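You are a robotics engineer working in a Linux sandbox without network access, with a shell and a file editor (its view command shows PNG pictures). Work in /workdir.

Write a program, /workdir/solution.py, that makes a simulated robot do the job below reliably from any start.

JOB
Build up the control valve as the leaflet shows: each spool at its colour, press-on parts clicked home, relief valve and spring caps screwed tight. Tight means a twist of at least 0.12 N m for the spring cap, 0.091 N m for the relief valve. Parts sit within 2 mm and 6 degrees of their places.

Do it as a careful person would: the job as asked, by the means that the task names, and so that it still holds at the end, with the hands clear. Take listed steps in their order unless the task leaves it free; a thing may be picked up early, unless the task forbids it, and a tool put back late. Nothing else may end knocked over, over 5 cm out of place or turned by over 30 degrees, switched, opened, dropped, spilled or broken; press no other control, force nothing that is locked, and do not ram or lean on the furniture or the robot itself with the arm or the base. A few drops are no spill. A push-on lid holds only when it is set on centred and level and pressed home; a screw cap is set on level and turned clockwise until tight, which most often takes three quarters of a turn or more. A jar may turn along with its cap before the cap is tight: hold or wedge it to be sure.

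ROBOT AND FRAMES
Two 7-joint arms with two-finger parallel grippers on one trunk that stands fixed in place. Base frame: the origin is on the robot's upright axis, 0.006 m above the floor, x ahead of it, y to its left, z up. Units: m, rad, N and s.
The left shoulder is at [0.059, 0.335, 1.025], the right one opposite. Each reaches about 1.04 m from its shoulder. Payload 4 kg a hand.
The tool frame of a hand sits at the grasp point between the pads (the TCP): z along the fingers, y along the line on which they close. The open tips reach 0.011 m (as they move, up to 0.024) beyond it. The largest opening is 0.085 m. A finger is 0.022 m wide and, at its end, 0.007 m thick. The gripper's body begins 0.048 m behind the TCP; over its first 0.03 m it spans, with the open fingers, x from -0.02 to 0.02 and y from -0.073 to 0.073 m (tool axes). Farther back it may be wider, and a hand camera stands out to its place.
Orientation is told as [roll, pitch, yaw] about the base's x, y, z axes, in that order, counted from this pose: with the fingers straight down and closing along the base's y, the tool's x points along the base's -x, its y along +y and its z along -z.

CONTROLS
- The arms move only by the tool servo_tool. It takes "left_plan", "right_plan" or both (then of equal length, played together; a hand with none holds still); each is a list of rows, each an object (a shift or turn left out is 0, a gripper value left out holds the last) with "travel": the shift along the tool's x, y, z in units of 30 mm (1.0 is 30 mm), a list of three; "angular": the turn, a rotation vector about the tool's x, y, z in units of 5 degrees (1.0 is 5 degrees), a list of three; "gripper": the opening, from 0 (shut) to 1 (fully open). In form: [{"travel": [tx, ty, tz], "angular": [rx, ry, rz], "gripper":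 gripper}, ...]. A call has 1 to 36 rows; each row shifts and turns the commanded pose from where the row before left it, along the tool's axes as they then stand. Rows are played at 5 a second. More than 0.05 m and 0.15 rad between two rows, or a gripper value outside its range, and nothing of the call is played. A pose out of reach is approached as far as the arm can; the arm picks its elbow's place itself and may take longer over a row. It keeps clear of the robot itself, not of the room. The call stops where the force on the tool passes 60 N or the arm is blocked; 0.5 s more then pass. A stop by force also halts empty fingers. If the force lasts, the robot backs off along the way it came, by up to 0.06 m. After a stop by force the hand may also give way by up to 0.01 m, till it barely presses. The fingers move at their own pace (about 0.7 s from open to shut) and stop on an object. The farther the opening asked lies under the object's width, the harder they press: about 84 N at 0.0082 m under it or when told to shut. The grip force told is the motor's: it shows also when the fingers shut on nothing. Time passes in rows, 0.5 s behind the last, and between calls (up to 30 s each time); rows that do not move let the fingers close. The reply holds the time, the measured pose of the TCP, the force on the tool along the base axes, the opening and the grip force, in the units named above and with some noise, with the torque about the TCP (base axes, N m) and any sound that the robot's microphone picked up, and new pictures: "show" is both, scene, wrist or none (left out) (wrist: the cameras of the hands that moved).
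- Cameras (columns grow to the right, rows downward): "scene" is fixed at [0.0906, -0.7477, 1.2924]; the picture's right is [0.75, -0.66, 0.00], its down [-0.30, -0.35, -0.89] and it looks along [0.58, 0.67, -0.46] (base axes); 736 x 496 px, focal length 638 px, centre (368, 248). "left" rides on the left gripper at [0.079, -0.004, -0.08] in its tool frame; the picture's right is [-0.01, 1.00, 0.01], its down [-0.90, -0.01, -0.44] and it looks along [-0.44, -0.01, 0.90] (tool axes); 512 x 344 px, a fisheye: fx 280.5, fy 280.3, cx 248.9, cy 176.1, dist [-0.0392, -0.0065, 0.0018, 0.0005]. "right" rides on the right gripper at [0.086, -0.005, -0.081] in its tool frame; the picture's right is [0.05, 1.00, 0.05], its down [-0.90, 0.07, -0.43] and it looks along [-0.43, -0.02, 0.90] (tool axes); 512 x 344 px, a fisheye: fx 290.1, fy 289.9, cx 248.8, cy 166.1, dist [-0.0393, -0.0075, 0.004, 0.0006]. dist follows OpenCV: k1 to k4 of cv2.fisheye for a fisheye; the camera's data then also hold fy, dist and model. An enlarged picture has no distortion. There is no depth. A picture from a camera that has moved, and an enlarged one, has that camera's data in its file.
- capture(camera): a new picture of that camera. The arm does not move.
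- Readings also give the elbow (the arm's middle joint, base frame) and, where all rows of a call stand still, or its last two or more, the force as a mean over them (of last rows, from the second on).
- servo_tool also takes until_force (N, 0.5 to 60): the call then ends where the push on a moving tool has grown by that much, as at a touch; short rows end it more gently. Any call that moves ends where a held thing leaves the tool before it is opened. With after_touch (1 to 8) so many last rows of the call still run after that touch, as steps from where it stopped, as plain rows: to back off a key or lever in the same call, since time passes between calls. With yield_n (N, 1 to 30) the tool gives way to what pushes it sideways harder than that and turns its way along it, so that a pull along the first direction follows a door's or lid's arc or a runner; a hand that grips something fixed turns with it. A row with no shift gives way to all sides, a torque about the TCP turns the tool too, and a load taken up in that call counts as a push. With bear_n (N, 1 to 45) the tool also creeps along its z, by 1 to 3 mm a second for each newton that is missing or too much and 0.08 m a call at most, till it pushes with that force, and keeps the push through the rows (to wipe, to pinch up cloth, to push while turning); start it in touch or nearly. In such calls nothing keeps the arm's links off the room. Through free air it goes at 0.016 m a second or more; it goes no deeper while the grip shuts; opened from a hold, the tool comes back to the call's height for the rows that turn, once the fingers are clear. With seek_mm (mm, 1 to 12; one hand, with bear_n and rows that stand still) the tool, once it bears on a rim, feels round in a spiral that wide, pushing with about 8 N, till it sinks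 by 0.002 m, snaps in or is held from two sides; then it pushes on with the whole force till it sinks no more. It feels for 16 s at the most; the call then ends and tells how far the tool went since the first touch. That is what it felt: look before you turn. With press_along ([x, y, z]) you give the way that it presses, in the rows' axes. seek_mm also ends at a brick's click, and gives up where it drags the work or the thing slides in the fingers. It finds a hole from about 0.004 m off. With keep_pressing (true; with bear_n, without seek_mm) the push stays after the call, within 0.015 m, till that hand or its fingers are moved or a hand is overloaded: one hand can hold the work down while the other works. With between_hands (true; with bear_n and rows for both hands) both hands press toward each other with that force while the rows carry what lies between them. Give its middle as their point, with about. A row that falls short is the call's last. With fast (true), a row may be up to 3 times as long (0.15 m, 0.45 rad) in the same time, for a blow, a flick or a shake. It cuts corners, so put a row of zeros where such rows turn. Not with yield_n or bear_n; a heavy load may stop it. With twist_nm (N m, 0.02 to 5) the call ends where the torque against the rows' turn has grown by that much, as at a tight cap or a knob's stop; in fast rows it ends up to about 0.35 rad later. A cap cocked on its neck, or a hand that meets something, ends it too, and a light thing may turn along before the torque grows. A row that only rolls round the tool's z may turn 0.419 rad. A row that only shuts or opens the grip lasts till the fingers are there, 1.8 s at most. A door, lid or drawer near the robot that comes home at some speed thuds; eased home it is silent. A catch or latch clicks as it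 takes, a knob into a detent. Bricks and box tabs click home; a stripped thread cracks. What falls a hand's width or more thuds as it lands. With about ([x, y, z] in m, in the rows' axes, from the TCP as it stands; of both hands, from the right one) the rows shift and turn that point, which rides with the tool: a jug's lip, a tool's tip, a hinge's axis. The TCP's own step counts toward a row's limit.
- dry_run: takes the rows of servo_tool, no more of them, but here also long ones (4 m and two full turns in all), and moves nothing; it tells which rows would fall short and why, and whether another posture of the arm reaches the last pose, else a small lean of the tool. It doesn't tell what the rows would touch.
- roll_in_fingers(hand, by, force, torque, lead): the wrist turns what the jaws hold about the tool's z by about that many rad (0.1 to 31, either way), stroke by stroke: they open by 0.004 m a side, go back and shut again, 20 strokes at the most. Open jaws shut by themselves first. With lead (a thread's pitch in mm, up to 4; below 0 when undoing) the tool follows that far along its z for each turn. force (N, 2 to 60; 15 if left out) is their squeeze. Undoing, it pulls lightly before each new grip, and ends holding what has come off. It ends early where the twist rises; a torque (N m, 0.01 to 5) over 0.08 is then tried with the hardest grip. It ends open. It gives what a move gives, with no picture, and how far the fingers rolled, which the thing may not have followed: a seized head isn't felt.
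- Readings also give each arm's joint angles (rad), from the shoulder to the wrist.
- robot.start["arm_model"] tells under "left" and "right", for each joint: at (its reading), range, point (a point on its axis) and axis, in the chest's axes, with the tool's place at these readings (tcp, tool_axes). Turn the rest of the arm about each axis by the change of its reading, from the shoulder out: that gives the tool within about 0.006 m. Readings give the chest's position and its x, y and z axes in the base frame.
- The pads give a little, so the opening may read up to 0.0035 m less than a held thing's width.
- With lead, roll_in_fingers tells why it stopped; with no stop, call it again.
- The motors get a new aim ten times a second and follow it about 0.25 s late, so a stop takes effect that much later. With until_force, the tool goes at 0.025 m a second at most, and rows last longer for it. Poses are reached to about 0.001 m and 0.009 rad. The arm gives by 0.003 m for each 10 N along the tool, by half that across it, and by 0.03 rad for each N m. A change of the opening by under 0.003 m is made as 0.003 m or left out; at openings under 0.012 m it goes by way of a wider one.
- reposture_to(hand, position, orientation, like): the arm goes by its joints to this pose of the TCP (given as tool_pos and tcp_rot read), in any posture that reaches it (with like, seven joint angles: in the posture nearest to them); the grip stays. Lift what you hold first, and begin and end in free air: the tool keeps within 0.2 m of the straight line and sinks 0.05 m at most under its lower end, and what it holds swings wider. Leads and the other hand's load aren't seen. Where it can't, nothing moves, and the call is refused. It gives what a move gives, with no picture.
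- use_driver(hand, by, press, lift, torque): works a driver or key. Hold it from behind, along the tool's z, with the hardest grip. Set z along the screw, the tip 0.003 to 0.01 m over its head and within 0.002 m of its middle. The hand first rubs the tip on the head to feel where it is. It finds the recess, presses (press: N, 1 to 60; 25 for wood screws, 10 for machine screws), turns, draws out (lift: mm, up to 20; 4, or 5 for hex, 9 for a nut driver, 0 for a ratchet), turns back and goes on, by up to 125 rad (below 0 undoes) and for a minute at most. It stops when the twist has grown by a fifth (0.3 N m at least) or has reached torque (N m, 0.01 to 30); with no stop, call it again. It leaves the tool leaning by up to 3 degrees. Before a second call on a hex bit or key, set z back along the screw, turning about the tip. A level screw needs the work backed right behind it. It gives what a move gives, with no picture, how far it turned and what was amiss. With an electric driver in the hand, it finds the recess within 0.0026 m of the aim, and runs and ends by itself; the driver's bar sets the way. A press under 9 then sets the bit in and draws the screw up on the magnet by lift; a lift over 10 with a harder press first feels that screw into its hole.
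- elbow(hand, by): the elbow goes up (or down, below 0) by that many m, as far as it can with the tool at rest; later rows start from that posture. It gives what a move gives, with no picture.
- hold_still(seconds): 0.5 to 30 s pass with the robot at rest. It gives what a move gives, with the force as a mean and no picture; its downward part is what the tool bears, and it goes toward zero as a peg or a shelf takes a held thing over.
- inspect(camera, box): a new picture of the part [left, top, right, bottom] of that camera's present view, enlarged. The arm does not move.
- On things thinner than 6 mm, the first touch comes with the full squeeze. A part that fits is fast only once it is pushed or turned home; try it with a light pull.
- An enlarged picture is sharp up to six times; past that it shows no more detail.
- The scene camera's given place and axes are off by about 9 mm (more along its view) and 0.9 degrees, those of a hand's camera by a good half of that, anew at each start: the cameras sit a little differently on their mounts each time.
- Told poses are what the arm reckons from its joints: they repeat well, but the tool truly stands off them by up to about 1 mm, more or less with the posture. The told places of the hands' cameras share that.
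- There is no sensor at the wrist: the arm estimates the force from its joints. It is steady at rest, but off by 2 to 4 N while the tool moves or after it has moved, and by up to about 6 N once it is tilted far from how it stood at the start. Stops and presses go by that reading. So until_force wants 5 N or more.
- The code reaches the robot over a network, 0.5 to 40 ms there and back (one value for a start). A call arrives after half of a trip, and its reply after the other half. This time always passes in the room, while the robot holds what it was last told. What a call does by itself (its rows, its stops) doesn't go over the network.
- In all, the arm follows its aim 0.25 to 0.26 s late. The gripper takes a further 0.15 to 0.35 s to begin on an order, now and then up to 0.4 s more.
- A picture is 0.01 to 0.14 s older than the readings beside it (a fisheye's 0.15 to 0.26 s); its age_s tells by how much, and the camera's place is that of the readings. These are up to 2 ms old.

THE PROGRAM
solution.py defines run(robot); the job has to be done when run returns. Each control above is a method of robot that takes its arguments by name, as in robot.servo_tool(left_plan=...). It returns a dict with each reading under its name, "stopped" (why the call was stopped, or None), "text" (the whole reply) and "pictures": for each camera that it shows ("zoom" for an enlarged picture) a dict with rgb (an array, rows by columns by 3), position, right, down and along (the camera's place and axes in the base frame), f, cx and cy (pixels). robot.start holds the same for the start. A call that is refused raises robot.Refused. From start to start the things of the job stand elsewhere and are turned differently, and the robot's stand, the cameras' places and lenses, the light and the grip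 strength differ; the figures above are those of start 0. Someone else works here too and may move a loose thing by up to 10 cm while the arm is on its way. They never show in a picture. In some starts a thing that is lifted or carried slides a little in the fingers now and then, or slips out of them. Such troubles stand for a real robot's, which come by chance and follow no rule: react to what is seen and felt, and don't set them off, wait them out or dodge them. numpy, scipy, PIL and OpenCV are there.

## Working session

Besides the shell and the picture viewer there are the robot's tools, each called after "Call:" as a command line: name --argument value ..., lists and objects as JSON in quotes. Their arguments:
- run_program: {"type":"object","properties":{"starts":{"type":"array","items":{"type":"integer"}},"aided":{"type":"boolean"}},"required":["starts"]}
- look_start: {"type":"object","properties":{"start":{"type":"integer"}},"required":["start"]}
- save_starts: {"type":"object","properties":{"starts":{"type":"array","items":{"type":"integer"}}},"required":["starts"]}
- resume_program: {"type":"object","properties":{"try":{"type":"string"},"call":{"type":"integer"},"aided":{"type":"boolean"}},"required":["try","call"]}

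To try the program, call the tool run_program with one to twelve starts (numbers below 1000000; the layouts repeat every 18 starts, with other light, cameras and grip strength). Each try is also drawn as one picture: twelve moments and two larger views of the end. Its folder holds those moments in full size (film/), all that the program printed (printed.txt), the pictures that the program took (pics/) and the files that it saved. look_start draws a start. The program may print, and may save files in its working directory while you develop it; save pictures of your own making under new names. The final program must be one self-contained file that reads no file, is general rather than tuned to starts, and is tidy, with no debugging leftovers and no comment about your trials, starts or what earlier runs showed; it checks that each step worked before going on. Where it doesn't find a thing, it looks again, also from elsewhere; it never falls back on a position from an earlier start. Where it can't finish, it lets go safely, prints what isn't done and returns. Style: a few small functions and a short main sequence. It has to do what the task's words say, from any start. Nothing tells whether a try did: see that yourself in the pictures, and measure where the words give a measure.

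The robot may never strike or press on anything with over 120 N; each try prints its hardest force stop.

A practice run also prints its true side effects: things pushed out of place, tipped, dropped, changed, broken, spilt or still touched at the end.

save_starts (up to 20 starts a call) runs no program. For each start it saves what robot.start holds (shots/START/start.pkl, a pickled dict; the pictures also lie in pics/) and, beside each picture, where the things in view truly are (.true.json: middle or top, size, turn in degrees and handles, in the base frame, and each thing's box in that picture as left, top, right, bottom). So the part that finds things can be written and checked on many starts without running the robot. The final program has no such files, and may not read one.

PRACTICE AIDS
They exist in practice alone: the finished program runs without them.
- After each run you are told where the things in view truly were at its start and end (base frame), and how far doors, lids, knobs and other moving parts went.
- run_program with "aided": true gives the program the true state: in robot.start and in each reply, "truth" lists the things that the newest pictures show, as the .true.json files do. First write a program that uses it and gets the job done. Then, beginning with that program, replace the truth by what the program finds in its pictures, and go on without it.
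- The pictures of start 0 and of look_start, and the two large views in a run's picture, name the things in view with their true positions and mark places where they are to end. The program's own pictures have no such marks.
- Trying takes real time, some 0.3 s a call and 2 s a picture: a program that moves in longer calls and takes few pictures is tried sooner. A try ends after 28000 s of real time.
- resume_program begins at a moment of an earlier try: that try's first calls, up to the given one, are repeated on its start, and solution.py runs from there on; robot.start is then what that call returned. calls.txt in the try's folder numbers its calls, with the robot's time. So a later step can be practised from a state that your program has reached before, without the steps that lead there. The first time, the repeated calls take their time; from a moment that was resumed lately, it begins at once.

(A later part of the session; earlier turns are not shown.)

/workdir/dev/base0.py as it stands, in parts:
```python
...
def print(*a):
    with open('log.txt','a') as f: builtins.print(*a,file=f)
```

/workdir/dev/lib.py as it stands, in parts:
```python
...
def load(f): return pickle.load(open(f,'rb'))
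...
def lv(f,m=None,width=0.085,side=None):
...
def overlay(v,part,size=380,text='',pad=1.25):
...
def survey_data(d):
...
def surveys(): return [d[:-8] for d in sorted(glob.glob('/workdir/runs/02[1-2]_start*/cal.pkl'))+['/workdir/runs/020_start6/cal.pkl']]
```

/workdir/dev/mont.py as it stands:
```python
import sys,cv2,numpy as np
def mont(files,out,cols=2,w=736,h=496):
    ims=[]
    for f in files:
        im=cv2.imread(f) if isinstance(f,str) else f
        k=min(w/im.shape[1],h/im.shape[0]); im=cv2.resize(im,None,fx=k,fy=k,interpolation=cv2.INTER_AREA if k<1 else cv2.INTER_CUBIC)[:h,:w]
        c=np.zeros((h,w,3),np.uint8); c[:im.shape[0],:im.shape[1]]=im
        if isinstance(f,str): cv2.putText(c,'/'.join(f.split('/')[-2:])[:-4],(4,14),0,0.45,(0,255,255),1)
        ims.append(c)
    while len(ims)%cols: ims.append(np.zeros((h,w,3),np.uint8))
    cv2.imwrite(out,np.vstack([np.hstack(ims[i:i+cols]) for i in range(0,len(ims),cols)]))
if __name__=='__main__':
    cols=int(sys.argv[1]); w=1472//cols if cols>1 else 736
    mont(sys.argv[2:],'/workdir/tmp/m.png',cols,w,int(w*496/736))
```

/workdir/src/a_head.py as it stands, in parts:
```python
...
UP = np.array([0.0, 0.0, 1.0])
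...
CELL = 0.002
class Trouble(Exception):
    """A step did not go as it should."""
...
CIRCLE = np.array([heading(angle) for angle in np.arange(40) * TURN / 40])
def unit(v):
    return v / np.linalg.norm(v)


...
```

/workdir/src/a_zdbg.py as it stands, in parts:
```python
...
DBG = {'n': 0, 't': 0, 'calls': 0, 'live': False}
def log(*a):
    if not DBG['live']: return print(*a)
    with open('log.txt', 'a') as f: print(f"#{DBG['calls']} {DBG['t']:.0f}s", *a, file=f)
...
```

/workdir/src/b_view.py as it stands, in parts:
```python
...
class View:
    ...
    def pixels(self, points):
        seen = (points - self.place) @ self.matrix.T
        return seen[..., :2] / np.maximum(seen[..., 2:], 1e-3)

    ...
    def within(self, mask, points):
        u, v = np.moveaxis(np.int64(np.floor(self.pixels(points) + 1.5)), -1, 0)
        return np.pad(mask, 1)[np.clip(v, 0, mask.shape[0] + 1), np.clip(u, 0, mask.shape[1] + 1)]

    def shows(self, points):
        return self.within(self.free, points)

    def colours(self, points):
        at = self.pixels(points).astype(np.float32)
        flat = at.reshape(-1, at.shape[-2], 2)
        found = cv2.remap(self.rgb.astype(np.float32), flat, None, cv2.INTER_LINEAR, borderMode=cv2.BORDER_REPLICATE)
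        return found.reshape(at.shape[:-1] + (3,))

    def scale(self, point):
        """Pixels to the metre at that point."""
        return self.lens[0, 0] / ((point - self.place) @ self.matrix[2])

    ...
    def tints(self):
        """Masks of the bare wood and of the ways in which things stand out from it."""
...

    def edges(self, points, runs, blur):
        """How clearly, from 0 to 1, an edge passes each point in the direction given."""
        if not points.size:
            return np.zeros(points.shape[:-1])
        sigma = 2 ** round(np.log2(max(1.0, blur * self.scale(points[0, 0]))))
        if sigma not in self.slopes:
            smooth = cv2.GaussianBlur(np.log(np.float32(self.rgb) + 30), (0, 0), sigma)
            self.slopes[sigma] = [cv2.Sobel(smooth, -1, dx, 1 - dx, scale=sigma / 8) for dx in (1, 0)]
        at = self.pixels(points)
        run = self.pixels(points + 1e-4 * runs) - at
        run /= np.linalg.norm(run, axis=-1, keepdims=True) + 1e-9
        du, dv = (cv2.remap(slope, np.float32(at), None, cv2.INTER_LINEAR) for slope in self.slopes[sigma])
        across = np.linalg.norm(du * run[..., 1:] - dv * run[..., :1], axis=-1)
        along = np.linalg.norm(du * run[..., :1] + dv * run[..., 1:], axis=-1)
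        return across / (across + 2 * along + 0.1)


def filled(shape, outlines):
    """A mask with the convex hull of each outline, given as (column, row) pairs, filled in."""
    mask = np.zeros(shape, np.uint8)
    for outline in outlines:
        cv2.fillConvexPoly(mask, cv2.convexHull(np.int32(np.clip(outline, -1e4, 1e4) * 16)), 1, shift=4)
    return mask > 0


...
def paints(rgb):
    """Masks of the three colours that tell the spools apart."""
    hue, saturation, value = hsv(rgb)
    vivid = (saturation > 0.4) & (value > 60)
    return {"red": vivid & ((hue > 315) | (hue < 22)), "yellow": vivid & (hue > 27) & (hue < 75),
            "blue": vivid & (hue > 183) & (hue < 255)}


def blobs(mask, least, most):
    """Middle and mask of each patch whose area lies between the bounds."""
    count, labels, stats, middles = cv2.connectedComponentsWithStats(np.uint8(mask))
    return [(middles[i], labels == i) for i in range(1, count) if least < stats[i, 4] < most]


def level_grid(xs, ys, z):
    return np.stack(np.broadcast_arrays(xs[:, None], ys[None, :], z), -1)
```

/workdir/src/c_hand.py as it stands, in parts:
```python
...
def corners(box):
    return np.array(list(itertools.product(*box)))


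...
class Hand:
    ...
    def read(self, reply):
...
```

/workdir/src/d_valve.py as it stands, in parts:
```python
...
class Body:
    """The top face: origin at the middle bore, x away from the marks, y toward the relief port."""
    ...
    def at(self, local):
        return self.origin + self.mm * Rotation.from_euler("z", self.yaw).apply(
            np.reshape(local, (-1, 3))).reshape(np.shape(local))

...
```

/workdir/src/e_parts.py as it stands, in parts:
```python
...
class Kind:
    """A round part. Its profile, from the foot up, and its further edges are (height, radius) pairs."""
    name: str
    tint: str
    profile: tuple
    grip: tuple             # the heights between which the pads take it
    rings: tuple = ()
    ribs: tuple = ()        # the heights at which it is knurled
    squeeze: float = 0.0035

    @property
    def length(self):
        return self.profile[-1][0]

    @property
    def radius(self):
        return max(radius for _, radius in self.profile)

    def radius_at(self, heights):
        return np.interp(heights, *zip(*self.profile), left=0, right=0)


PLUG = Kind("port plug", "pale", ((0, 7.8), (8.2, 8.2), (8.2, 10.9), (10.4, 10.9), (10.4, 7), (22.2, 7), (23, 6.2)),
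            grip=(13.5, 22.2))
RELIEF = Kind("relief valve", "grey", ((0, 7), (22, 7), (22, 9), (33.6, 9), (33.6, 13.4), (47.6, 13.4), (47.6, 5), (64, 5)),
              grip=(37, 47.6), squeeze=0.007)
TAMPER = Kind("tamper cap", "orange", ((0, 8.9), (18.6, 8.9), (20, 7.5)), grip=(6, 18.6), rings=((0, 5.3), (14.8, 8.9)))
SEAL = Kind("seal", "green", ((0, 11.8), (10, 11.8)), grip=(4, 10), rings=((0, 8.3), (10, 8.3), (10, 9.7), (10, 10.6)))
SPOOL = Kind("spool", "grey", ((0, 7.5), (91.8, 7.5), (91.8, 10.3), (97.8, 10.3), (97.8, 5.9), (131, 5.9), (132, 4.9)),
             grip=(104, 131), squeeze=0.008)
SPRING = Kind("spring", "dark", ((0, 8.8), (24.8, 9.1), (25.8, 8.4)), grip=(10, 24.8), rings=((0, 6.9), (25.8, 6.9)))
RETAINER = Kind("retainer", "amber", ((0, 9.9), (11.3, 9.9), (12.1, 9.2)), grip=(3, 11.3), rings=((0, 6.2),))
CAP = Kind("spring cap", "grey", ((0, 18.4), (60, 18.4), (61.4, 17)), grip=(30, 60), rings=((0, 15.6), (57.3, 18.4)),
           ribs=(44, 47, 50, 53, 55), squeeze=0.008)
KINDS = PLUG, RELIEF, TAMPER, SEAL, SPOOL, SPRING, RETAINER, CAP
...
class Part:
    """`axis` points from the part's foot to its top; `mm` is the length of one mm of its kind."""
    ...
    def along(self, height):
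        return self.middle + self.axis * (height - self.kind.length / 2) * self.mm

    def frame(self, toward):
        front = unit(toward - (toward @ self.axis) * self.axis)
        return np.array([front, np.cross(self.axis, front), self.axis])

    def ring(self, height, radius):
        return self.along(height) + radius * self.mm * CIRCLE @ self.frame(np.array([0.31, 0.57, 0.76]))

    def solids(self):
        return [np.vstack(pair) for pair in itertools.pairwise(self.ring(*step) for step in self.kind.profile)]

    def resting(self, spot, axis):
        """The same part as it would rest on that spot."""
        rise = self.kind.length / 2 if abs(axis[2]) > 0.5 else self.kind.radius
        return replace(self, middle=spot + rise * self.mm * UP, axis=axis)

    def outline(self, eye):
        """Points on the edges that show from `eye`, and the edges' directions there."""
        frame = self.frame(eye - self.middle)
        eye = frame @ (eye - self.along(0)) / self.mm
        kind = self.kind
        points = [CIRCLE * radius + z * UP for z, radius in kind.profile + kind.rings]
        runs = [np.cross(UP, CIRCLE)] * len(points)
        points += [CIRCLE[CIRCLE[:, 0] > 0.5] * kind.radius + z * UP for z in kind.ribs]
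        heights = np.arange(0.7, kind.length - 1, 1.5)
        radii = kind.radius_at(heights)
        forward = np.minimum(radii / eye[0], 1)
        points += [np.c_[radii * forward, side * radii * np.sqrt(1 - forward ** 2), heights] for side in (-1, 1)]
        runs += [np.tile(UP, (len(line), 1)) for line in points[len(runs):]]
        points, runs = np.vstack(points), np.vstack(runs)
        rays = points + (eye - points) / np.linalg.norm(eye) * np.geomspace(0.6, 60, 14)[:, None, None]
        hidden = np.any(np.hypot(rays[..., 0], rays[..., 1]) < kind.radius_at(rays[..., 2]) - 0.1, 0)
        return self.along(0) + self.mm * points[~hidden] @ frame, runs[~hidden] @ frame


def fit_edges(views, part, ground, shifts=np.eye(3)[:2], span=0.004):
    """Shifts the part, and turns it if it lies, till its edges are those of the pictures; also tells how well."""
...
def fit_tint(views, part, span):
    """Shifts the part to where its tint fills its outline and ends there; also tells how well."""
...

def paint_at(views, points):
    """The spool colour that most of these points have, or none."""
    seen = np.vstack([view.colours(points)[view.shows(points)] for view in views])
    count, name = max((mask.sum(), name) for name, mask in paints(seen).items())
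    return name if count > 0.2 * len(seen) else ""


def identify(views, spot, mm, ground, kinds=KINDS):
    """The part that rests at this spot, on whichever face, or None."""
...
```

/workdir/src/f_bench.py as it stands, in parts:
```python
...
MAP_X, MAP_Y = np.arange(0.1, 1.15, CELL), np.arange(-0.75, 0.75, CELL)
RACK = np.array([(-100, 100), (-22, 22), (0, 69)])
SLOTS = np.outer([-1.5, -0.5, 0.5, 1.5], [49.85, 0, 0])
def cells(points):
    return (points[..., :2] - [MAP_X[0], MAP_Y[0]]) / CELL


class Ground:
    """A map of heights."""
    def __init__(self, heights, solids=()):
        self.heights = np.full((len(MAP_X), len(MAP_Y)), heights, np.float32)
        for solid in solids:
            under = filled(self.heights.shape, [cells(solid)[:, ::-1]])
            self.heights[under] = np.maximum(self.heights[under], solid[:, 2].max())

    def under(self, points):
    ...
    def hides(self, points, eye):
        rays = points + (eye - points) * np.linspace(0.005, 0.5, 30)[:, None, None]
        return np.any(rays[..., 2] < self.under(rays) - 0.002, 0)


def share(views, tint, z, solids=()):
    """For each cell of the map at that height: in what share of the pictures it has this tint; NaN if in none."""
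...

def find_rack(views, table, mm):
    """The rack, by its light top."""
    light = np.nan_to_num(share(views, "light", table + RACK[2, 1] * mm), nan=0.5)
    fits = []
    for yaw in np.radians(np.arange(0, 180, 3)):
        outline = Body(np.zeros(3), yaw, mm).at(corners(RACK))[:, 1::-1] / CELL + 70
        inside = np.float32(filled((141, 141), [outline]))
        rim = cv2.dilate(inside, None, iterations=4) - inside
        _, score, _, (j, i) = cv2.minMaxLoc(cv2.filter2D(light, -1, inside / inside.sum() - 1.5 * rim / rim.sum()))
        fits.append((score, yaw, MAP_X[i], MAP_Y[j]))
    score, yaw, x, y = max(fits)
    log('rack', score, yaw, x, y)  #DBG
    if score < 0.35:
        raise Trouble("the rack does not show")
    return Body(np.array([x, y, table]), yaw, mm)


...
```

View /workdir/tmp/m.png

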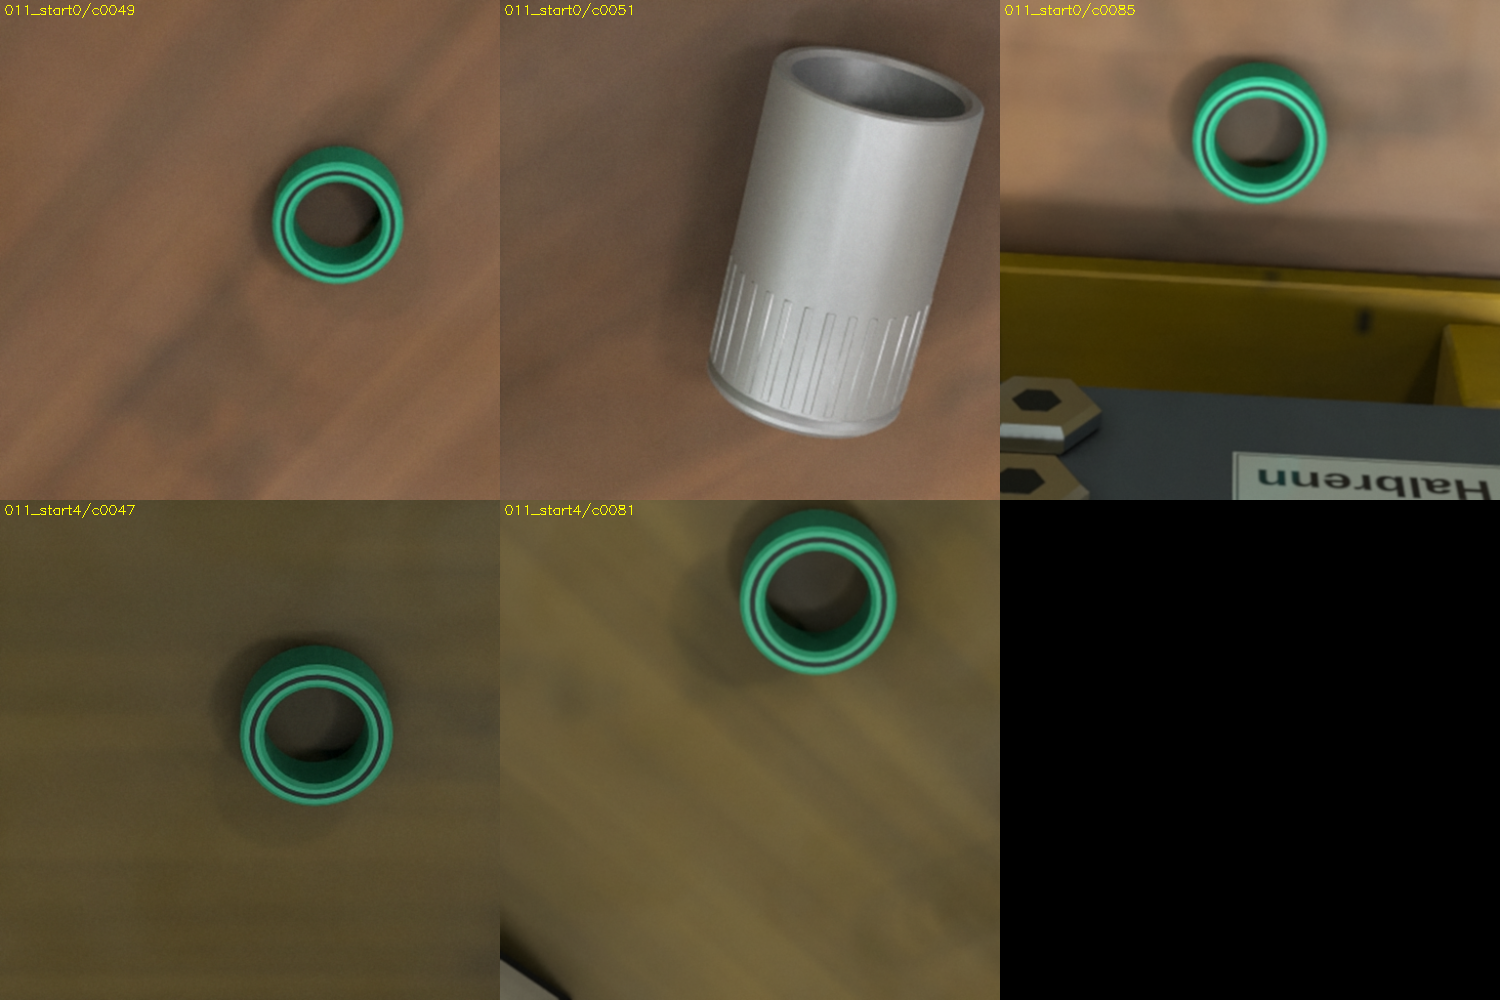

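```bash
cd /workdir && python3 - <<'EOF'
s=open('src/b_view.py').read()
s=s.replace('''    def edges(self, points, runs, blur):''','''    def detail(self, points):
        """The contrast of fine lines at each point."""
        sigma = max(0.7, 0.00025 * self.scale(points[0]))
        smooth = cv2.GaussianBlur(np.log(np.float32(self.rgb).mean(-1) + 30), (0, 0), sigma)
        bend = cv2.Laplacian(smooth, -1, scale=sigma ** 2)
        return abs(cv2.remap(bend, np.float32(self.pixels(points))[None], None, cv2.INTER_LINEAR)[0])

    def edges(self, points, runs, blur):''')
open('src/b_view.py','w').write(s)
s=open('src/e_parts.py').read()
s=s.replace("    ribs: tuple = ()        # the heights at which it is knurled\n","    marks: tuple = ()       # where a groove or knurl tells its top\n")
s=s.replace("ribs=(44, 47, 50, 53, 55)","marks=((45, 18.4), (48, 18.4), (51, 18.4), (54, 18.4))")
s=s.replace("rings=((0, 8.3), (10, 8.3), (10, 9.7), (10, 10.6)))","rings=((0, 8.3), (10, 8.3)), marks=((10, 10.1),))")
s=s.replace("        points += [CIRCLE[CIRCLE[:, 0] > 0.5] * kind.radius + z * UP for z in kind.ribs]\n","")
s=s.replace('''def paint_at(''','''def marking(views, part):
    """How clearly the part's groove or knurl shows where it should; None if it faces away."""
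    found = []
    for view, (height, radius) in itertools.product(views, part.kind.marks):
        points = part.ring(height, radius, 0.01 * height)
        facing = part.axis if height == part.kind.length else (points - part.along(height)) / (radius * part.mm)
        shown = view.shows(points) & (facing @ unit(view.place - part.along(height)) > 0.3)
        found += list(view.detail(points)[shown])
    return np.mean(found) if len(found) > 10 else None


def paint_at(''')
s=s.replace('''    def ring(self, height, radius):
        return self.along(height) + radius * self.mm * CIRCLE @ self.frame(np.array([0.31, 0.57, 0.76]))''','''    def ring(self, height, radius, phase=0):
        return self.along(height) + radius * self.mm * CIRCLE @ self.frame(np.array([0.31+phase, 0.57, 0.76]))''')
open('src/e_parts.py','w').write(s)
EOF
cat > tmp/t12.py <<'EOF'
exec(open('/workdir/dev/lib.py').read())
ims=[]
f=lambda x: None if x is None else round(float(x),4)
for fn,st,xy,k in (('011_start0/c0049',0,(0.579,-0.419),SEAL),('011_start0/c0051',0,(0.749,-0.23),CAP),('011_start0/c0085',0,(0.58,0.002),SEAL),('016_start4/c0076',4,(0.704,-0.218),CAP),('016_start4/c0088',4,(0.5,-0.3),CAP)):
    cal=load(f'/workdir/runs/011_start{st}/cal.pkl'); M={s:cal[s][3] for s in cal}
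    v=lv(f'/workdir/runs/{fn}.pkl',M); b=Body(*cal[v.side][:3]); t=b.origin[2]-105*b.mm
    p=identify([v],np.array([*xy,t]),b.mm,Ground(t),[k]); print(fn,*[f"| {q[3].kind.name} {q[3].axis.round(1)} {q[0]:.2f} e{q[1]:.2f} f{q[2]:.2f} m{f(marking([v],q[3]))}" for q in DBG['found'][:3]])
    if p: ims.append(overlay(v,p,300))
mont(ims,'/workdir/tmp/m.png',5,300,300)
for d in surveys():
    V,b,P=survey_data(d); t=b.origin[2]-105*b.mm; G=Ground(t,b.solids())
    w=share(V,'wood',t+0.005,b.solids())
    for (j,i),m in blobs(w<0.3,300,900):
        spot=np.array([MAP_X[round(i)],MAP_Y[round(j)],t]); vs=[v for v in V if v.shows(spot) and not G.hides(spot[None],v.place)[0]]
        if spot[0]<0.98 and vs and identify(vs,spot,b.mm,G,[CAP]): print(d[-3:],spot[:2],len(vs),*[f"| {q[3].axis.round(1)} {q[0]:.2f} e{q[1]:.2f} f{q[2]:.2f} m{f(marking(vs,q[3]))}" for q in DBG['found'][:2]])
EOF
python3 tmp/t12.py
```

```text
011_start0/c0049 | seal [0. 0. 1.] 0.76 e0.55 f0.64 m0.1333 | seal [ 0.  0. -1.] 0.72 e0.55 f0.64 mNone | seal [ 0.8 -0.6  0. ] 0.43 e0.29 f0.46 mNone
011_start0/c0051 | spring cap [ 0.8 -0.7  0. ] 0.68 e0.40 f0.93 m0.0226 | spring cap [-0.8  0.7  0. ] 0.62 e0.34 f0.93 m0.0025 | spring cap [0. 0. 1.] 0.44 e0.20 f0.73 m0.0022
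011_start0/c0085 | seal [0. 0. 1.] 0.75 e0.54 f0.61 m0.1353 | seal [ 0.  0. -1.] 0.71 e0.54 f0.61 mNone | seal [-1.  0.  0.] 0.41 e0.27 f0.46 m0.0727
016_start4/c0076 | spring cap [-0.1 -1.   0. ] 0.76 e0.46 f1.00 m0.0205 | spring cap [0.1 1.  0. ] 0.68 e0.38 f1.00 m0.0034 | spring cap [0. 0. 1.] 0.44 e0.22 f0.68 m0.0023
016_start4/c0088 | spring cap [0. 0. 1.] 0.69 e0.50 f0.58 m0.0141 | spring cap [ 0.  0. -1.] 0.48 e0.33 f0.58 mNone | spring cap [1.  0.1 0. ] 0.23 e0.11 f0.39 m0.0169
rt0 [ 0.728 -0.39 ] 3 | [ 0.7 -0.7  0. ] 0.71 e0.47 f0.83 m0.0068 | [-0.7  0.7  0. ] 0.71 e0.46 f0.83 m0.0109
rt0 [ 0.75 -0.23] 4 | [ 0.8 -0.7  0. ] 0.74 e0.49 f0.83 m0.0114 | [-0.8  0.7  0. ] 0.71 e0.46 f0.83 m0.0077
rt0 [ 0.884 -0.398] 1 | [-0.3 -1.   0. ] 0.72 e0.45 f0.90 m0.0119 | [0.3 1.  0. ] 0.71 e0.44 f0.90 m0.0066
rt1 [ 0.648 -0.446] 3 | [ 0.7 -0.7  0. ] 0.69 e0.50 f0.63 m0.011 | [-0.7  0.7  0. ] 0.68 e0.49 f0.63 m0.0072
rt1 [ 0.672 -0.276] 4 | [-1.   0.3  0. ] 0.73 e0.46 f0.91 m0.0141 | [ 1.  -0.3  0. ] 0.72 e0.45 f0.91 m0.0071
rt1 [ 0.718 -0.184] 4 | [ 0.2 -1.   0. ] 0.64 e0.44 f0.67 m0.0152 | [-0.2  1.   0. ] 0.62 e0.41 f0.67 m0.0078
t10 [ 0.586 -0.356] 3 | [-0.6 -0.8  0. ] 0.74 e0.49 f0.86 m0.0136 | [0.7 0.8 0. ] 0.73 e0.47 f0.86 m0.0091
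t10 [ 0.666 -0.212] 4 | [ 0.9 -0.4  0. ] 0.76 e0.50 f0.87 m0.0128 | [-0.9  0.4  0. ] 0.75 e0.49 f0.87 m0.0085
t10 [ 0.694 -0.138] 5 | [0.8 0.6 0. ] 0.71 e0.48 f0.77 m0.0145 | [-0.8 -0.6  0. ] 0.70 e0.47 f0.77 m0.0102
t11 [ 0.488 -0.216] 4 | [-1.  0.  0.] 0.76 e0.52 f0.79 m0.0087 | [ 1. -0.  0.] 0.75 e0.52 f0.79 m0.021
t11 [ 0.742 -0.22 ] 4 | [0.9 0.3 0. ] 0.82 e0.54 f0.93 m0.0186 | [-1.  -0.3  0. ] 0.80 e0.52 f0.93 m0.01
t11 [ 0.848 -0.364] 2 | [-0.9 -0.5  0. ] 0.80 e0.52 f0.91 m0.0173 | [0.9 0.5 0. ] 0.78 e0.51 f0.91 m0.0087
t12 [ 0.772 -0.26 ] 4 | [0.5 0.8 0. ] 0.74 e0.50 f0.81 m0.0252 | [-0.5 -0.8  0. ] 0.72 e0.48 f0.81 m0.0109
t12 [ 0.87  -0.332] 2 | [ 1.  -0.1  0. ] 0.77 e0.50 f0.91 m0.0118 | [-1.   0.1  0. ] 0.77 e0.50 f0.91 m0.0199
t12 [ 0.948 -0.42 ] 1 | [0.6 0.8 0. ] 0.80 e0.52 f0.91 m0.0228 | [-0.6 -0.8  0. ] 0.76 e0.49 f0.91 m0.0102
rt2 [0.684 0.026] 3 | [-0.4  0.9  0. ] 0.67 e0.50 f0.59 m0.0215 | [ 0.4 -0.9  0. ] 0.67 e0.49 f0.59 m0.0096
rt2 [ 0.676 -0.138] 6 | [ 0. -1.  0.] 0.72 e0.54 f0.62 m0.0176 | [-0.  1.  0.] 0.71 e0.52 f0.62 m0.0087
rt2 [ 0.732 -0.212] 4 | [ 0.9 -0.3  0. ] 0.79 e0.56 f0.77 m0.0147 | [-0.9  0.3  0. ] 0.77 e0.54 f0.77 m0.0095
rt3 [ 0.636 -0.378] 2 | [-0.7  0.8  0. ] 0.76 e0.51 f0.84 m0.012 | [ 0.7 -0.8  0. ] 0.76 e0.51 f0.84 m0.009
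rt3 [ 0.682 -0.54 ] 2 | [ 0.2 -1.   0. ] 0.80 e0.52 f0.93 m0.006 | [-0.2  1.   0. ] 0.78 e0.50 f0.93 m0.0096
rt3 [ 0.736 -0.27 ] 4 | [0. 0. 1.] 0.80 e0.54 f0.80 m0.0121 | [ 0.  0. -1.] 0.71 e0.49 f0.80 m0.0051
rt7 [ 0.576 -0.438] 2 | [1.  0.2 0. ] 0.78 e0.50 f0.94 m0.0205 | [-1.  -0.2  0. ] 0.77 e0.48 f0.94 m0.011
rt7 [ 0.582 -0.25 ] 4 | [-1.   0.1  0. ] 0.80 e0.51 f0.96 m0.0169 | [ 1.  -0.1  0. ] 0.79 e0.50 f0.96 m0.0111
rt7 [ 0.606 -0.092] 5 | [-0.8  0.7  0. ] 0.76 e0.50 f0.89 m0.0154 | [ 0.8 -0.6  0. ] 0.75 e0.49 f0.89 m0.0097
rt8 [ 0.592 -0.404] 3 | [-0. -1.  0.] 0.77 e0.53 f0.77 m0.0181 | [0. 1. 0.] 0.73 e0.49 f0.77 m0.0109
rt8 [ 0.652 -0.314] 4 | [-1.   0.3  0. ] 0.79 e0.52 f0.90 m0.019 | [ 1.  -0.2  0. ] 0.77 e0.50 f0.90 m0.0105
rt8 [ 0.684 -0.204] 4 | [0.2 1.  0. ] 0.75 e0.50 f0.85 m0.0206 | [-0.2 -1.   0. ] 0.74 e0.49 f0.85 m0.0116
rt6 [ 0.522 -0.272] 4 | [-1.  -0.1  0. ] 0.79 e0.53 f0.86 m0.0154 | [1. 0. 0.] 0.78 e0.52 f0.86 m0.0094
rt6 [ 0.7   -0.238] 4 | [-0.7 -0.7  0. ] 0.68 e0.46 f0.71 m0.018 | [0.7 0.7 0. ] 0.67 e0.46 f0.71 m0.0085
rt6 [ 0.736 -0.462] 1 | [ 0.5 -0.9  0. ] 0.75 e0.47 f0.95 m0.0098 | [-0.5  0.9  0. ] 0.75 e0.47 f0.95 m0.0154
```

View /workdir/tmp/m.png

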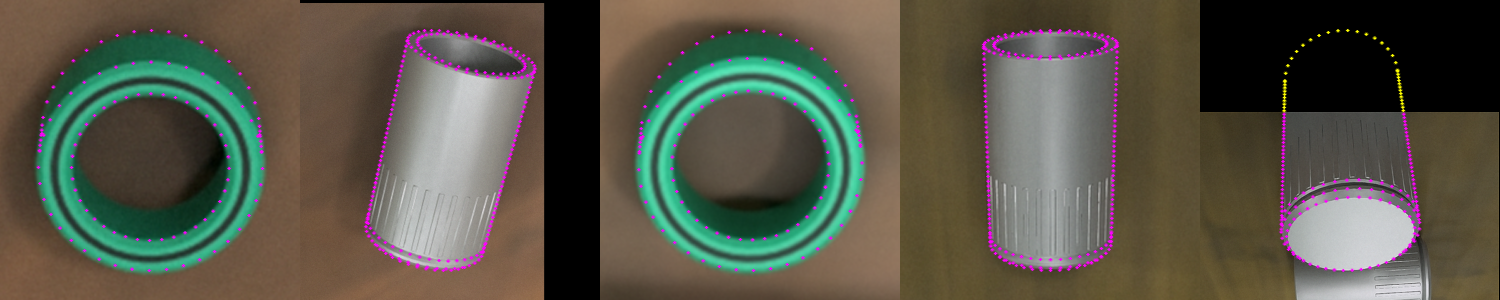

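```bash
cd /workdir && python3 - <<'EOF'
s=open('src/e_parts.py').read()
s=s.replace('''    def ring(self, height, radius, phase=0):
        return self.along(height) + radius * self.mm * CIRCLE @ self.frame(np.array([0.31+phase, 0.57, 0.76]))''','''    def ring(self, height, radius):
        return self.along(height) + radius * self.mm * CIRCLE @ self.frame(np.eye(3)[np.argmin(abs(self.axis))])''')
s=s.replace("    marks: tuple = ()       # where a groove or knurl tells its top\n","    marks: tuple = ()       # where a groove or knurl tells its top\n    contrast: float = 1.0   # the least contrast of these\n")
s=s.replace("marks=((10, 10.1),))","\n            marks=((10, 10.1),), contrast=0.025)").replace("(10, 8.3)), \n","(10, 8.3)),\n").replace("(54, 18.4)), squeeze","(54, 18.4)), contrast=0.009, squeeze")
i=s.index('def marking(')
s=s[:i]+'''def marking(views, part):
    """From -1 to 1: whether the part's groove or knurl shows where it should."""
    found = []
    for view, (height, radius) in itertools.product(views, part.kind.marks):
        points = part.ring(height, radius)
        facing = part.axis if height == part.kind.length else (points - part.along(height)) / (radius * part.mm)
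        shown = view.shows(points) & (facing @ unit(view.place - part.along(height)) > 0.3)
        found += list(view.detail(points)[shown])
    return np.tanh(np.log(np.mean(found) / part.kind.contrast + 0.01)) if len(found) > 10 else 0.0


def paint_at(views, points):
    """The spool colour that these points have, if any."""
    seen = np.vstack([view.colours(points)[view.shows(points)] for view in views] + [np.zeros(3)])
    count, name = max((mask.sum(), name) for name, mask in paints(seen).items())
    return name if count > 0.2 * len(seen) else ""


def identify(views, spot, mm, ground, kinds):
    """The part that rests at this spot, on whichever face, or None."""
    near = level_grid(np.arange(-5, 6) * CELL, np.arange(-5, 6) * CELL, 0.008) + spot
    views = [view for view in views if view.shows(spot) and not ground.hides(near[5], view.place)[5]]
    found = []
    for kind in kinds:
        if not any(view.within(view.tints[kind.tint], near).mean() > 0.2 for view in views):
            continue
        part, span = Part(kind, spot, UP, mm), max(0.008, 0.3 * kind.length * mm)
        lying = [fit_tint(views, part.resting(spot, axis), span) for axis in CIRCLE[:20:1 if kind.length > 30 else 2]]
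        for part, fill in (fit_tint(views, part.resting(spot, UP), span), max(lying, key=lambda fit: fit[1])):
            for way in (1, -1) * int(fill > 0.25):
                fitted, edges = fit_edges(views, replace(part, axis=way * part.axis), ground)
                found.append((edges + 0.3 * fill + 0.06 * marking(views, fitted) + 0.02 * fitted.axis[2], fitted))
    log('identify', spot[:2], len(views), *[f"| {f[1].kind.name} {f[1].axis[2]:.0f} {f[0]:.2f}" for f in sorted(found, key=lambda f: -f[0])[:3]])  #DBG
    score, part = max(found, key=lambda fit: fit[0], default=(0, None))
    if score < 0.52:
        return None
    return replace(part, colour=paint_at(views, part.ring(95, 9))) if part.kind is SPOOL else part


'''
open('src/e_parts.py','w').write(s)
s=open('src/f_bench.py').read()
i=s.index('def find_rack(')
s=s[:i]+'''def find_rack(light, table, mm):
    """The rack, by its top in a map of what is light."""
    fits = []
    for yaw in np.radians(np.arange(0, 180, 2)):
        outline = Body(np.zeros(3), yaw, mm).at(corners(RACK))[:, 1::-1] / CELL + 70
        inside = np.float32(filled((141, 141), [outline]))
        rim = cv2.dilate(inside, None, iterations=4) - inside
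        inside -= cv2.erode(inside, None, iterations=5)
        _, score, _, (j, i) = cv2.minMaxLoc(cv2.filter2D(light, -1, inside / inside.sum() - 1.2 * rim / rim.sum()))
        fits.append((score, yaw, MAP_X[i], MAP_Y[j]))
    score, yaw, x, y = max(fits)
    log('rack', np.array([score, yaw, x, y]))  #DBG
    if score < 0.25:
        raise Trouble("the rack does not show")
    return Body(np.array([x, y, table]), yaw, mm)


def racked(views, slot, mm, ground):
    """The spool or relief valve that stands in this slot, or None."""
    spool, as_spool = fit_edges(views, Part(SPOOL, slot + 70.2 * mm * UP, UP, mm), ground)
    valve, as_valve = fit_edges(views, Part(RELIEF, slot + 74 * mm * UP, UP, mm), ground)
    spool.colour = paint_at(views, np.vstack([spool.ring(97.8, 8.5), spool.ring(95, 9.5)]))
    log('slot', spool.colour, round(as_spool, 2), round(as_valve, 2), (spool.middle - slot)[:2], (valve.middle - slot)[:2])  #DBG
    if spool.colour and as_spool > 0.28:
        return spool
    return valve if as_valve > 0.33 else None


def hull(mask):
    return filled(mask.shape, [np.argwhere(mask)[:, ::-1]])


def furniture(covered):
    """Heights of the large things: the leaflet leans back from its foot, the others stand upright."""
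    heights = np.zeros(covered.shape)
    for _, mask in blobs(covered, 250, np.inf):
        mask = hull(mask)
        depth = ndimage.maximum_filter1d(np.cumsum(mask, 0), 41, axis=1) * CELL
        heights = np.maximum(heights, mask * (np.minimum(2.3 * depth, 0.27) if mask.sum() > 4000 else 0.27))
    return heights


class Bench:
    """What is known of the bench: the fixed things, the loose parts and the parts already fitted."""

    def __init__(self, body):
        self.body, self.mm = body, body.mm
        self.table = body.origin[2] - 105 * body.mm
        self.loose, self.fitted = [], []

    def chart(self, views, kinds):
        """Maps it all anew from pictures taken from high above, looking for parts of these kinds."""
        wood = share(views, "wood", self.table) > 0.5
        self.top = ndimage.binary_erosion(hull(max((mask for _, mask in blobs(wood, 0, np.inf)), key=np.sum)), iterations=2)
        light = np.nan_to_num(share(views, "light", self.table + RACK[2, 1] * self.mm), nan=1)
        rack = find_rack(np.float32(np.where(self.top, light, 1)), self.table, self.mm)
        self.blocks = self.body.solids() + [rack.at(corners(RACK))]
        self.fixed = Ground(self.table, self.blocks)
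        self.loose = list(filter(None, (racked(views, slot, self.mm, self.fixed) for slot in rack.at(SLOTS))))
        for limit in (0.25, 0.45, 0.7):
            missing = [kind for kind in KINDS if kinds.count(kind) > sum(part.kind is kind for part in self.loose)]
            for (j, i), _ in blobs(self.covered(views, limit), 20, 2000):
                part = identify(views, np.array([MAP_X[round(i)], MAP_Y[round(j)], self.table]), self.mm, self.fixed, missing)
                if part and all(np.linalg.norm(part.middle - other.middle) > 0.012 for other in self.loose):
                    self.loose.append(part)
        self.scenery = Ground(self.table + furniture(self.covered(views, 0.25)), self.blocks)

    def covered(self, views, limit):
        """Where something not yet known covers the bench top."""
        known = self.blocks + [solid for part in self.loose + self.fitted for solid in part.solids()]
        mask = self.top & (share(views, "wood", self.table + 0.005, known) < limit)
        mask = ndimage.binary_opening(ndimage.binary_fill_holes(ndimage.binary_closing(mask)), iterations=2)
        for _, large in blobs(mask, 4000, np.inf):
            mask |= np.maximum.accumulate(large)
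        return mask

    def ground(self, without=()):
        """The heights of everything but these parts."""
        parts = [part for part in self.loose + self.fitted if part not in without]
        return Ground(self.scenery.heights, [solid for part in parts for solid in part.solids()])


'''
s=s.replace('''            under = filled(self.heights.shape, [cells(solid)[:, ::-1]])
            self.heights[under] = np.maximum(self.heights[under], solid[:, 2].max())
''','''            cv2.fillConvexPoly(tops, cv2.convexHull(np.int32(cells(solid)[:, ::-1] * 16)), solid[:, 2].max(), shift=4)
        self.heights = np.maximum(tops, np.float32(heights))
''').replace('''        self.heights = np.full((len(MAP_X), len(MAP_Y)), heights, np.float32)
        for solid in solids:
''','''        tops = np.zeros((len(MAP_X), len(MAP_Y)), np.float32)
        for solid in sorted(solids, key=lambda solid: solid[:, 2].max()):
''').replace("blobs(wood, 0, np.inf)","blobs(wood, 500, np.inf)")
open('src/f_bench.py','w').write(s)
EOF
cat > tmp/t11.py <<'EOF'
exec(open('/workdir/dev/lib.py').read())
ALL=[PLUG]*2+[RELIEF,TAMPER]+[SEAL,SPOOL,SPRING,RETAINER,CAP]*3
L=[]
if '-v' not in sys.argv: log=lambda *a: L.append(' '.join(map(str,a)))
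ims=[]
for d in surveys():
    if sys.argv[1:] and d.split('start')[1] not in sys.argv[1:]: continue
    L.clear(); V,b,P=survey_data(d); B=Bench(b); t0=time.time(); B.chart(V,ALL); print('==',d[-8:],len(B.loose),[sum(p.kind is k for p in B.loose) for k in KINDS],'time',round(time.time()-t0,1))
    sc=[float(l.split('|')[1].split()[-1]) for l in L if '|' in l]
    print('  ',sorted(sc),[l.split('[')[0] for l in L if l.startswith('slot')],L[:1])
    for p in P:
        q=min(B.loose,key=lambda q:np.linalg.norm(q.middle-p.middle)); e=np.linalg.norm(q.middle-p.middle)
        if q.kind is not p.kind or e>0.003 or abs(q.axis@p.axis)<0.99 or q.axis[2]<-0.5 or q.colour not in p.name: print('   WRONG',p.name,p.middle,q.kind.name,q.colour,q.axis,round(e*1000,1))
    im=cv2.applyColorMap(np.uint8(255*np.sqrt((B.ground().heights-B.table).clip(0,0.27)/0.27)),cv2.COLORMAP_JET); im[~B.top]//=2; ims.append(im[::-1,::-1])
    pickle.dump(dict(body=(b.origin,b.yaw,b.mm),top=B.top,blocks=B.blocks,scenery=B.scenery.heights,loose=[(p.kind.name,p.middle,p.axis,p.colour) for p in B.loose]),open(d+'/bench.pkl','wb'))
mont(ims,'/workdir/tmp/m.png',3,500,350)
EOF
python3 tmp/t11.py
```

```text
== 1_start0 19 [2, 1, 1, 3, 3, 3, 3, 3] time 7.2
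   [0.43, 0.68, 0.69, 0.71, 0.72, 0.73, 0.74, 0.77, 0.78, 0.78, 0.78, 0.79, 0.8, 0.8, 0.83, 0.87] ['slot  0.22 0.43 ', 'slot yellow 0.39 0.28 ', 'slot red 0.41 0.3 ', 'slot blue 0.41 0.29 '] ['rack [0.6891 1.7104 0.708  0.27  ]']
== 1_start1 19 [2, 1, 1, 3, 3, 3, 3, 3] time 7.7
   [0.37, 0.67, 0.7, 0.71, 0.72, 0.74, 0.76, 0.78, 0.8, 0.81, 0.82, 0.83, 0.84, 0.85, 0.86, 0.87] ['slot  0.36 0.47 ', 'slot yellow 0.45 0.33 ', 'slot blue 0.48 0.29 ', 'slot red 0.47 0.3 '] ['rack [0.7004 1.7104 0.732  0.146 ]']
== _start10 19 [2, 1, 1, 3, 3, 3, 3, 3] time 6.0
   [0.71, 0.74, 0.75, 0.75, 0.77, 0.77, 0.77, 0.78, 0.8, 0.81, 0.81, 0.81, 0.81, 0.84, 0.89] ['slot  0.22 0.44 ', 'slot blue 0.42 0.28 ', 'slot red 0.45 0.3 ', 'slot yellow 0.43 0.3 '] ['rack [0.5916 2.0246 0.638  0.306 ]']
== _start11 19 [2, 1, 1, 3, 3, 3, 3, 3] time 7.1
   [0.51, 0.63, 0.69, 0.75, 0.79, 0.79, 0.81, 0.82, 0.83, 0.84, 0.84, 0.84, 0.85, 0.86, 0.86, 0.86] ['slot yellow 0.27 0.46 ', 'slot red 0.43 0.28 ', 'slot blue 0.43 0.28 ', 'slot yellow 0.42 0.27 '] ['rack [0.6385 1.4661 0.568  0.254 ]']
== _start12 19 [2, 1, 1, 3, 3, 3, 3, 3] time 6.5
   [0.43, 0.7, 0.73, 0.75, 0.79, 0.8, 0.81, 0.81, 0.83, 0.83, 0.85, 0.85, 0.85, 0.85, 0.85, 0.86] ['slot  0.23 0.46 ', 'slot blue 0.47 0.29 ', 'slot yellow 0.44 0.3 ', 'slot red 0.48 0.31 '] ['rack [0.6168 1.6406 0.676  0.272 ]']
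== 1_start2 21 [2, 1, 1, 3, 3, 4, 4, 3] time 8.9
   [0.2, 0.2, 0.35, 0.51, 0.52, 0.53, 0.71, 0.72, 0.73, 0.74, 0.76, 0.76, 0.78, 0.8, 0.8, 0.82, 0.84, 0.85, 0.85, 0.85, 0.86] ['slot  0.24 0.47 ', 'slot red 0.42 0.28 ', 'slot yellow 0.41 0.3 ', 'slot blue 0.43 0.31 '] ['rack [0.6126 1.6406 0.564  0.346 ]']
== 1_start3 19 [2, 1, 1, 3, 3, 3, 3, 3] time 6.5
   [0.41, 0.65, 0.69, 0.7, 0.74, 0.78, 0.79, 0.79, 0.8, 0.82, 0.82, 0.83, 0.83, 0.84, 0.84, 0.86] ['slot  0.37 0.49 ', 'slot yellow 0.42 0.33 ', 'slot blue 0.43 0.27 ', 'slot red 0.48 0.31 '] ['rack [0.6283 1.8151 0.75   0.182 ]']
== 1_start7 19 [2, 1, 1, 3, 3, 3, 3, 3] time 6.0
   [0.7, 0.73, 0.75, 0.79, 0.8, 0.81, 0.82, 0.83, 0.83, 0.83, 0.85, 0.86, 0.88, 0.89, 0.9] ['slot  0.27 0.47 ', 'slot blue 0.46 0.3 ', 'slot red 0.46 0.32 ', 'slot yellow 0.43 0.3 '] ['rack [0.6212 1.9199 0.66   0.146 ]']
== 1_start8 19 [2, 1, 1, 3, 3, 3, 3, 3] time 6.7
   [0.46, 0.74, 0.75, 0.76, 0.78, 0.79, 0.79, 0.81, 0.82, 0.83, 0.84, 0.86, 0.88, 0.89, 0.9, 0.92] ['slot  0.25 0.44 ', 'slot red 0.44 0.28 ', 'slot blue 0.44 0.27 ', 'slot yellow 0.43 0.29 '] ['rack [0.6048 1.1868 0.638  0.238 ]']
== 0_start6 19 [2, 1, 1, 3, 3, 3, 3, 3] time 6.3
   [0.66, 0.68, 0.71, 0.74, 0.79, 0.79, 0.8, 0.81, 0.82, 0.82, 0.82, 0.87, 0.87, 0.9, 0.93] ['slot  0.24 0.46 ', 'slot yellow 0.41 0.27 ', 'slot red 0.41 0.27 ', 'slot blue 0.43 0.29 '] ['rack [0.5532 0.6632 0.634  0.234 ]']
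```

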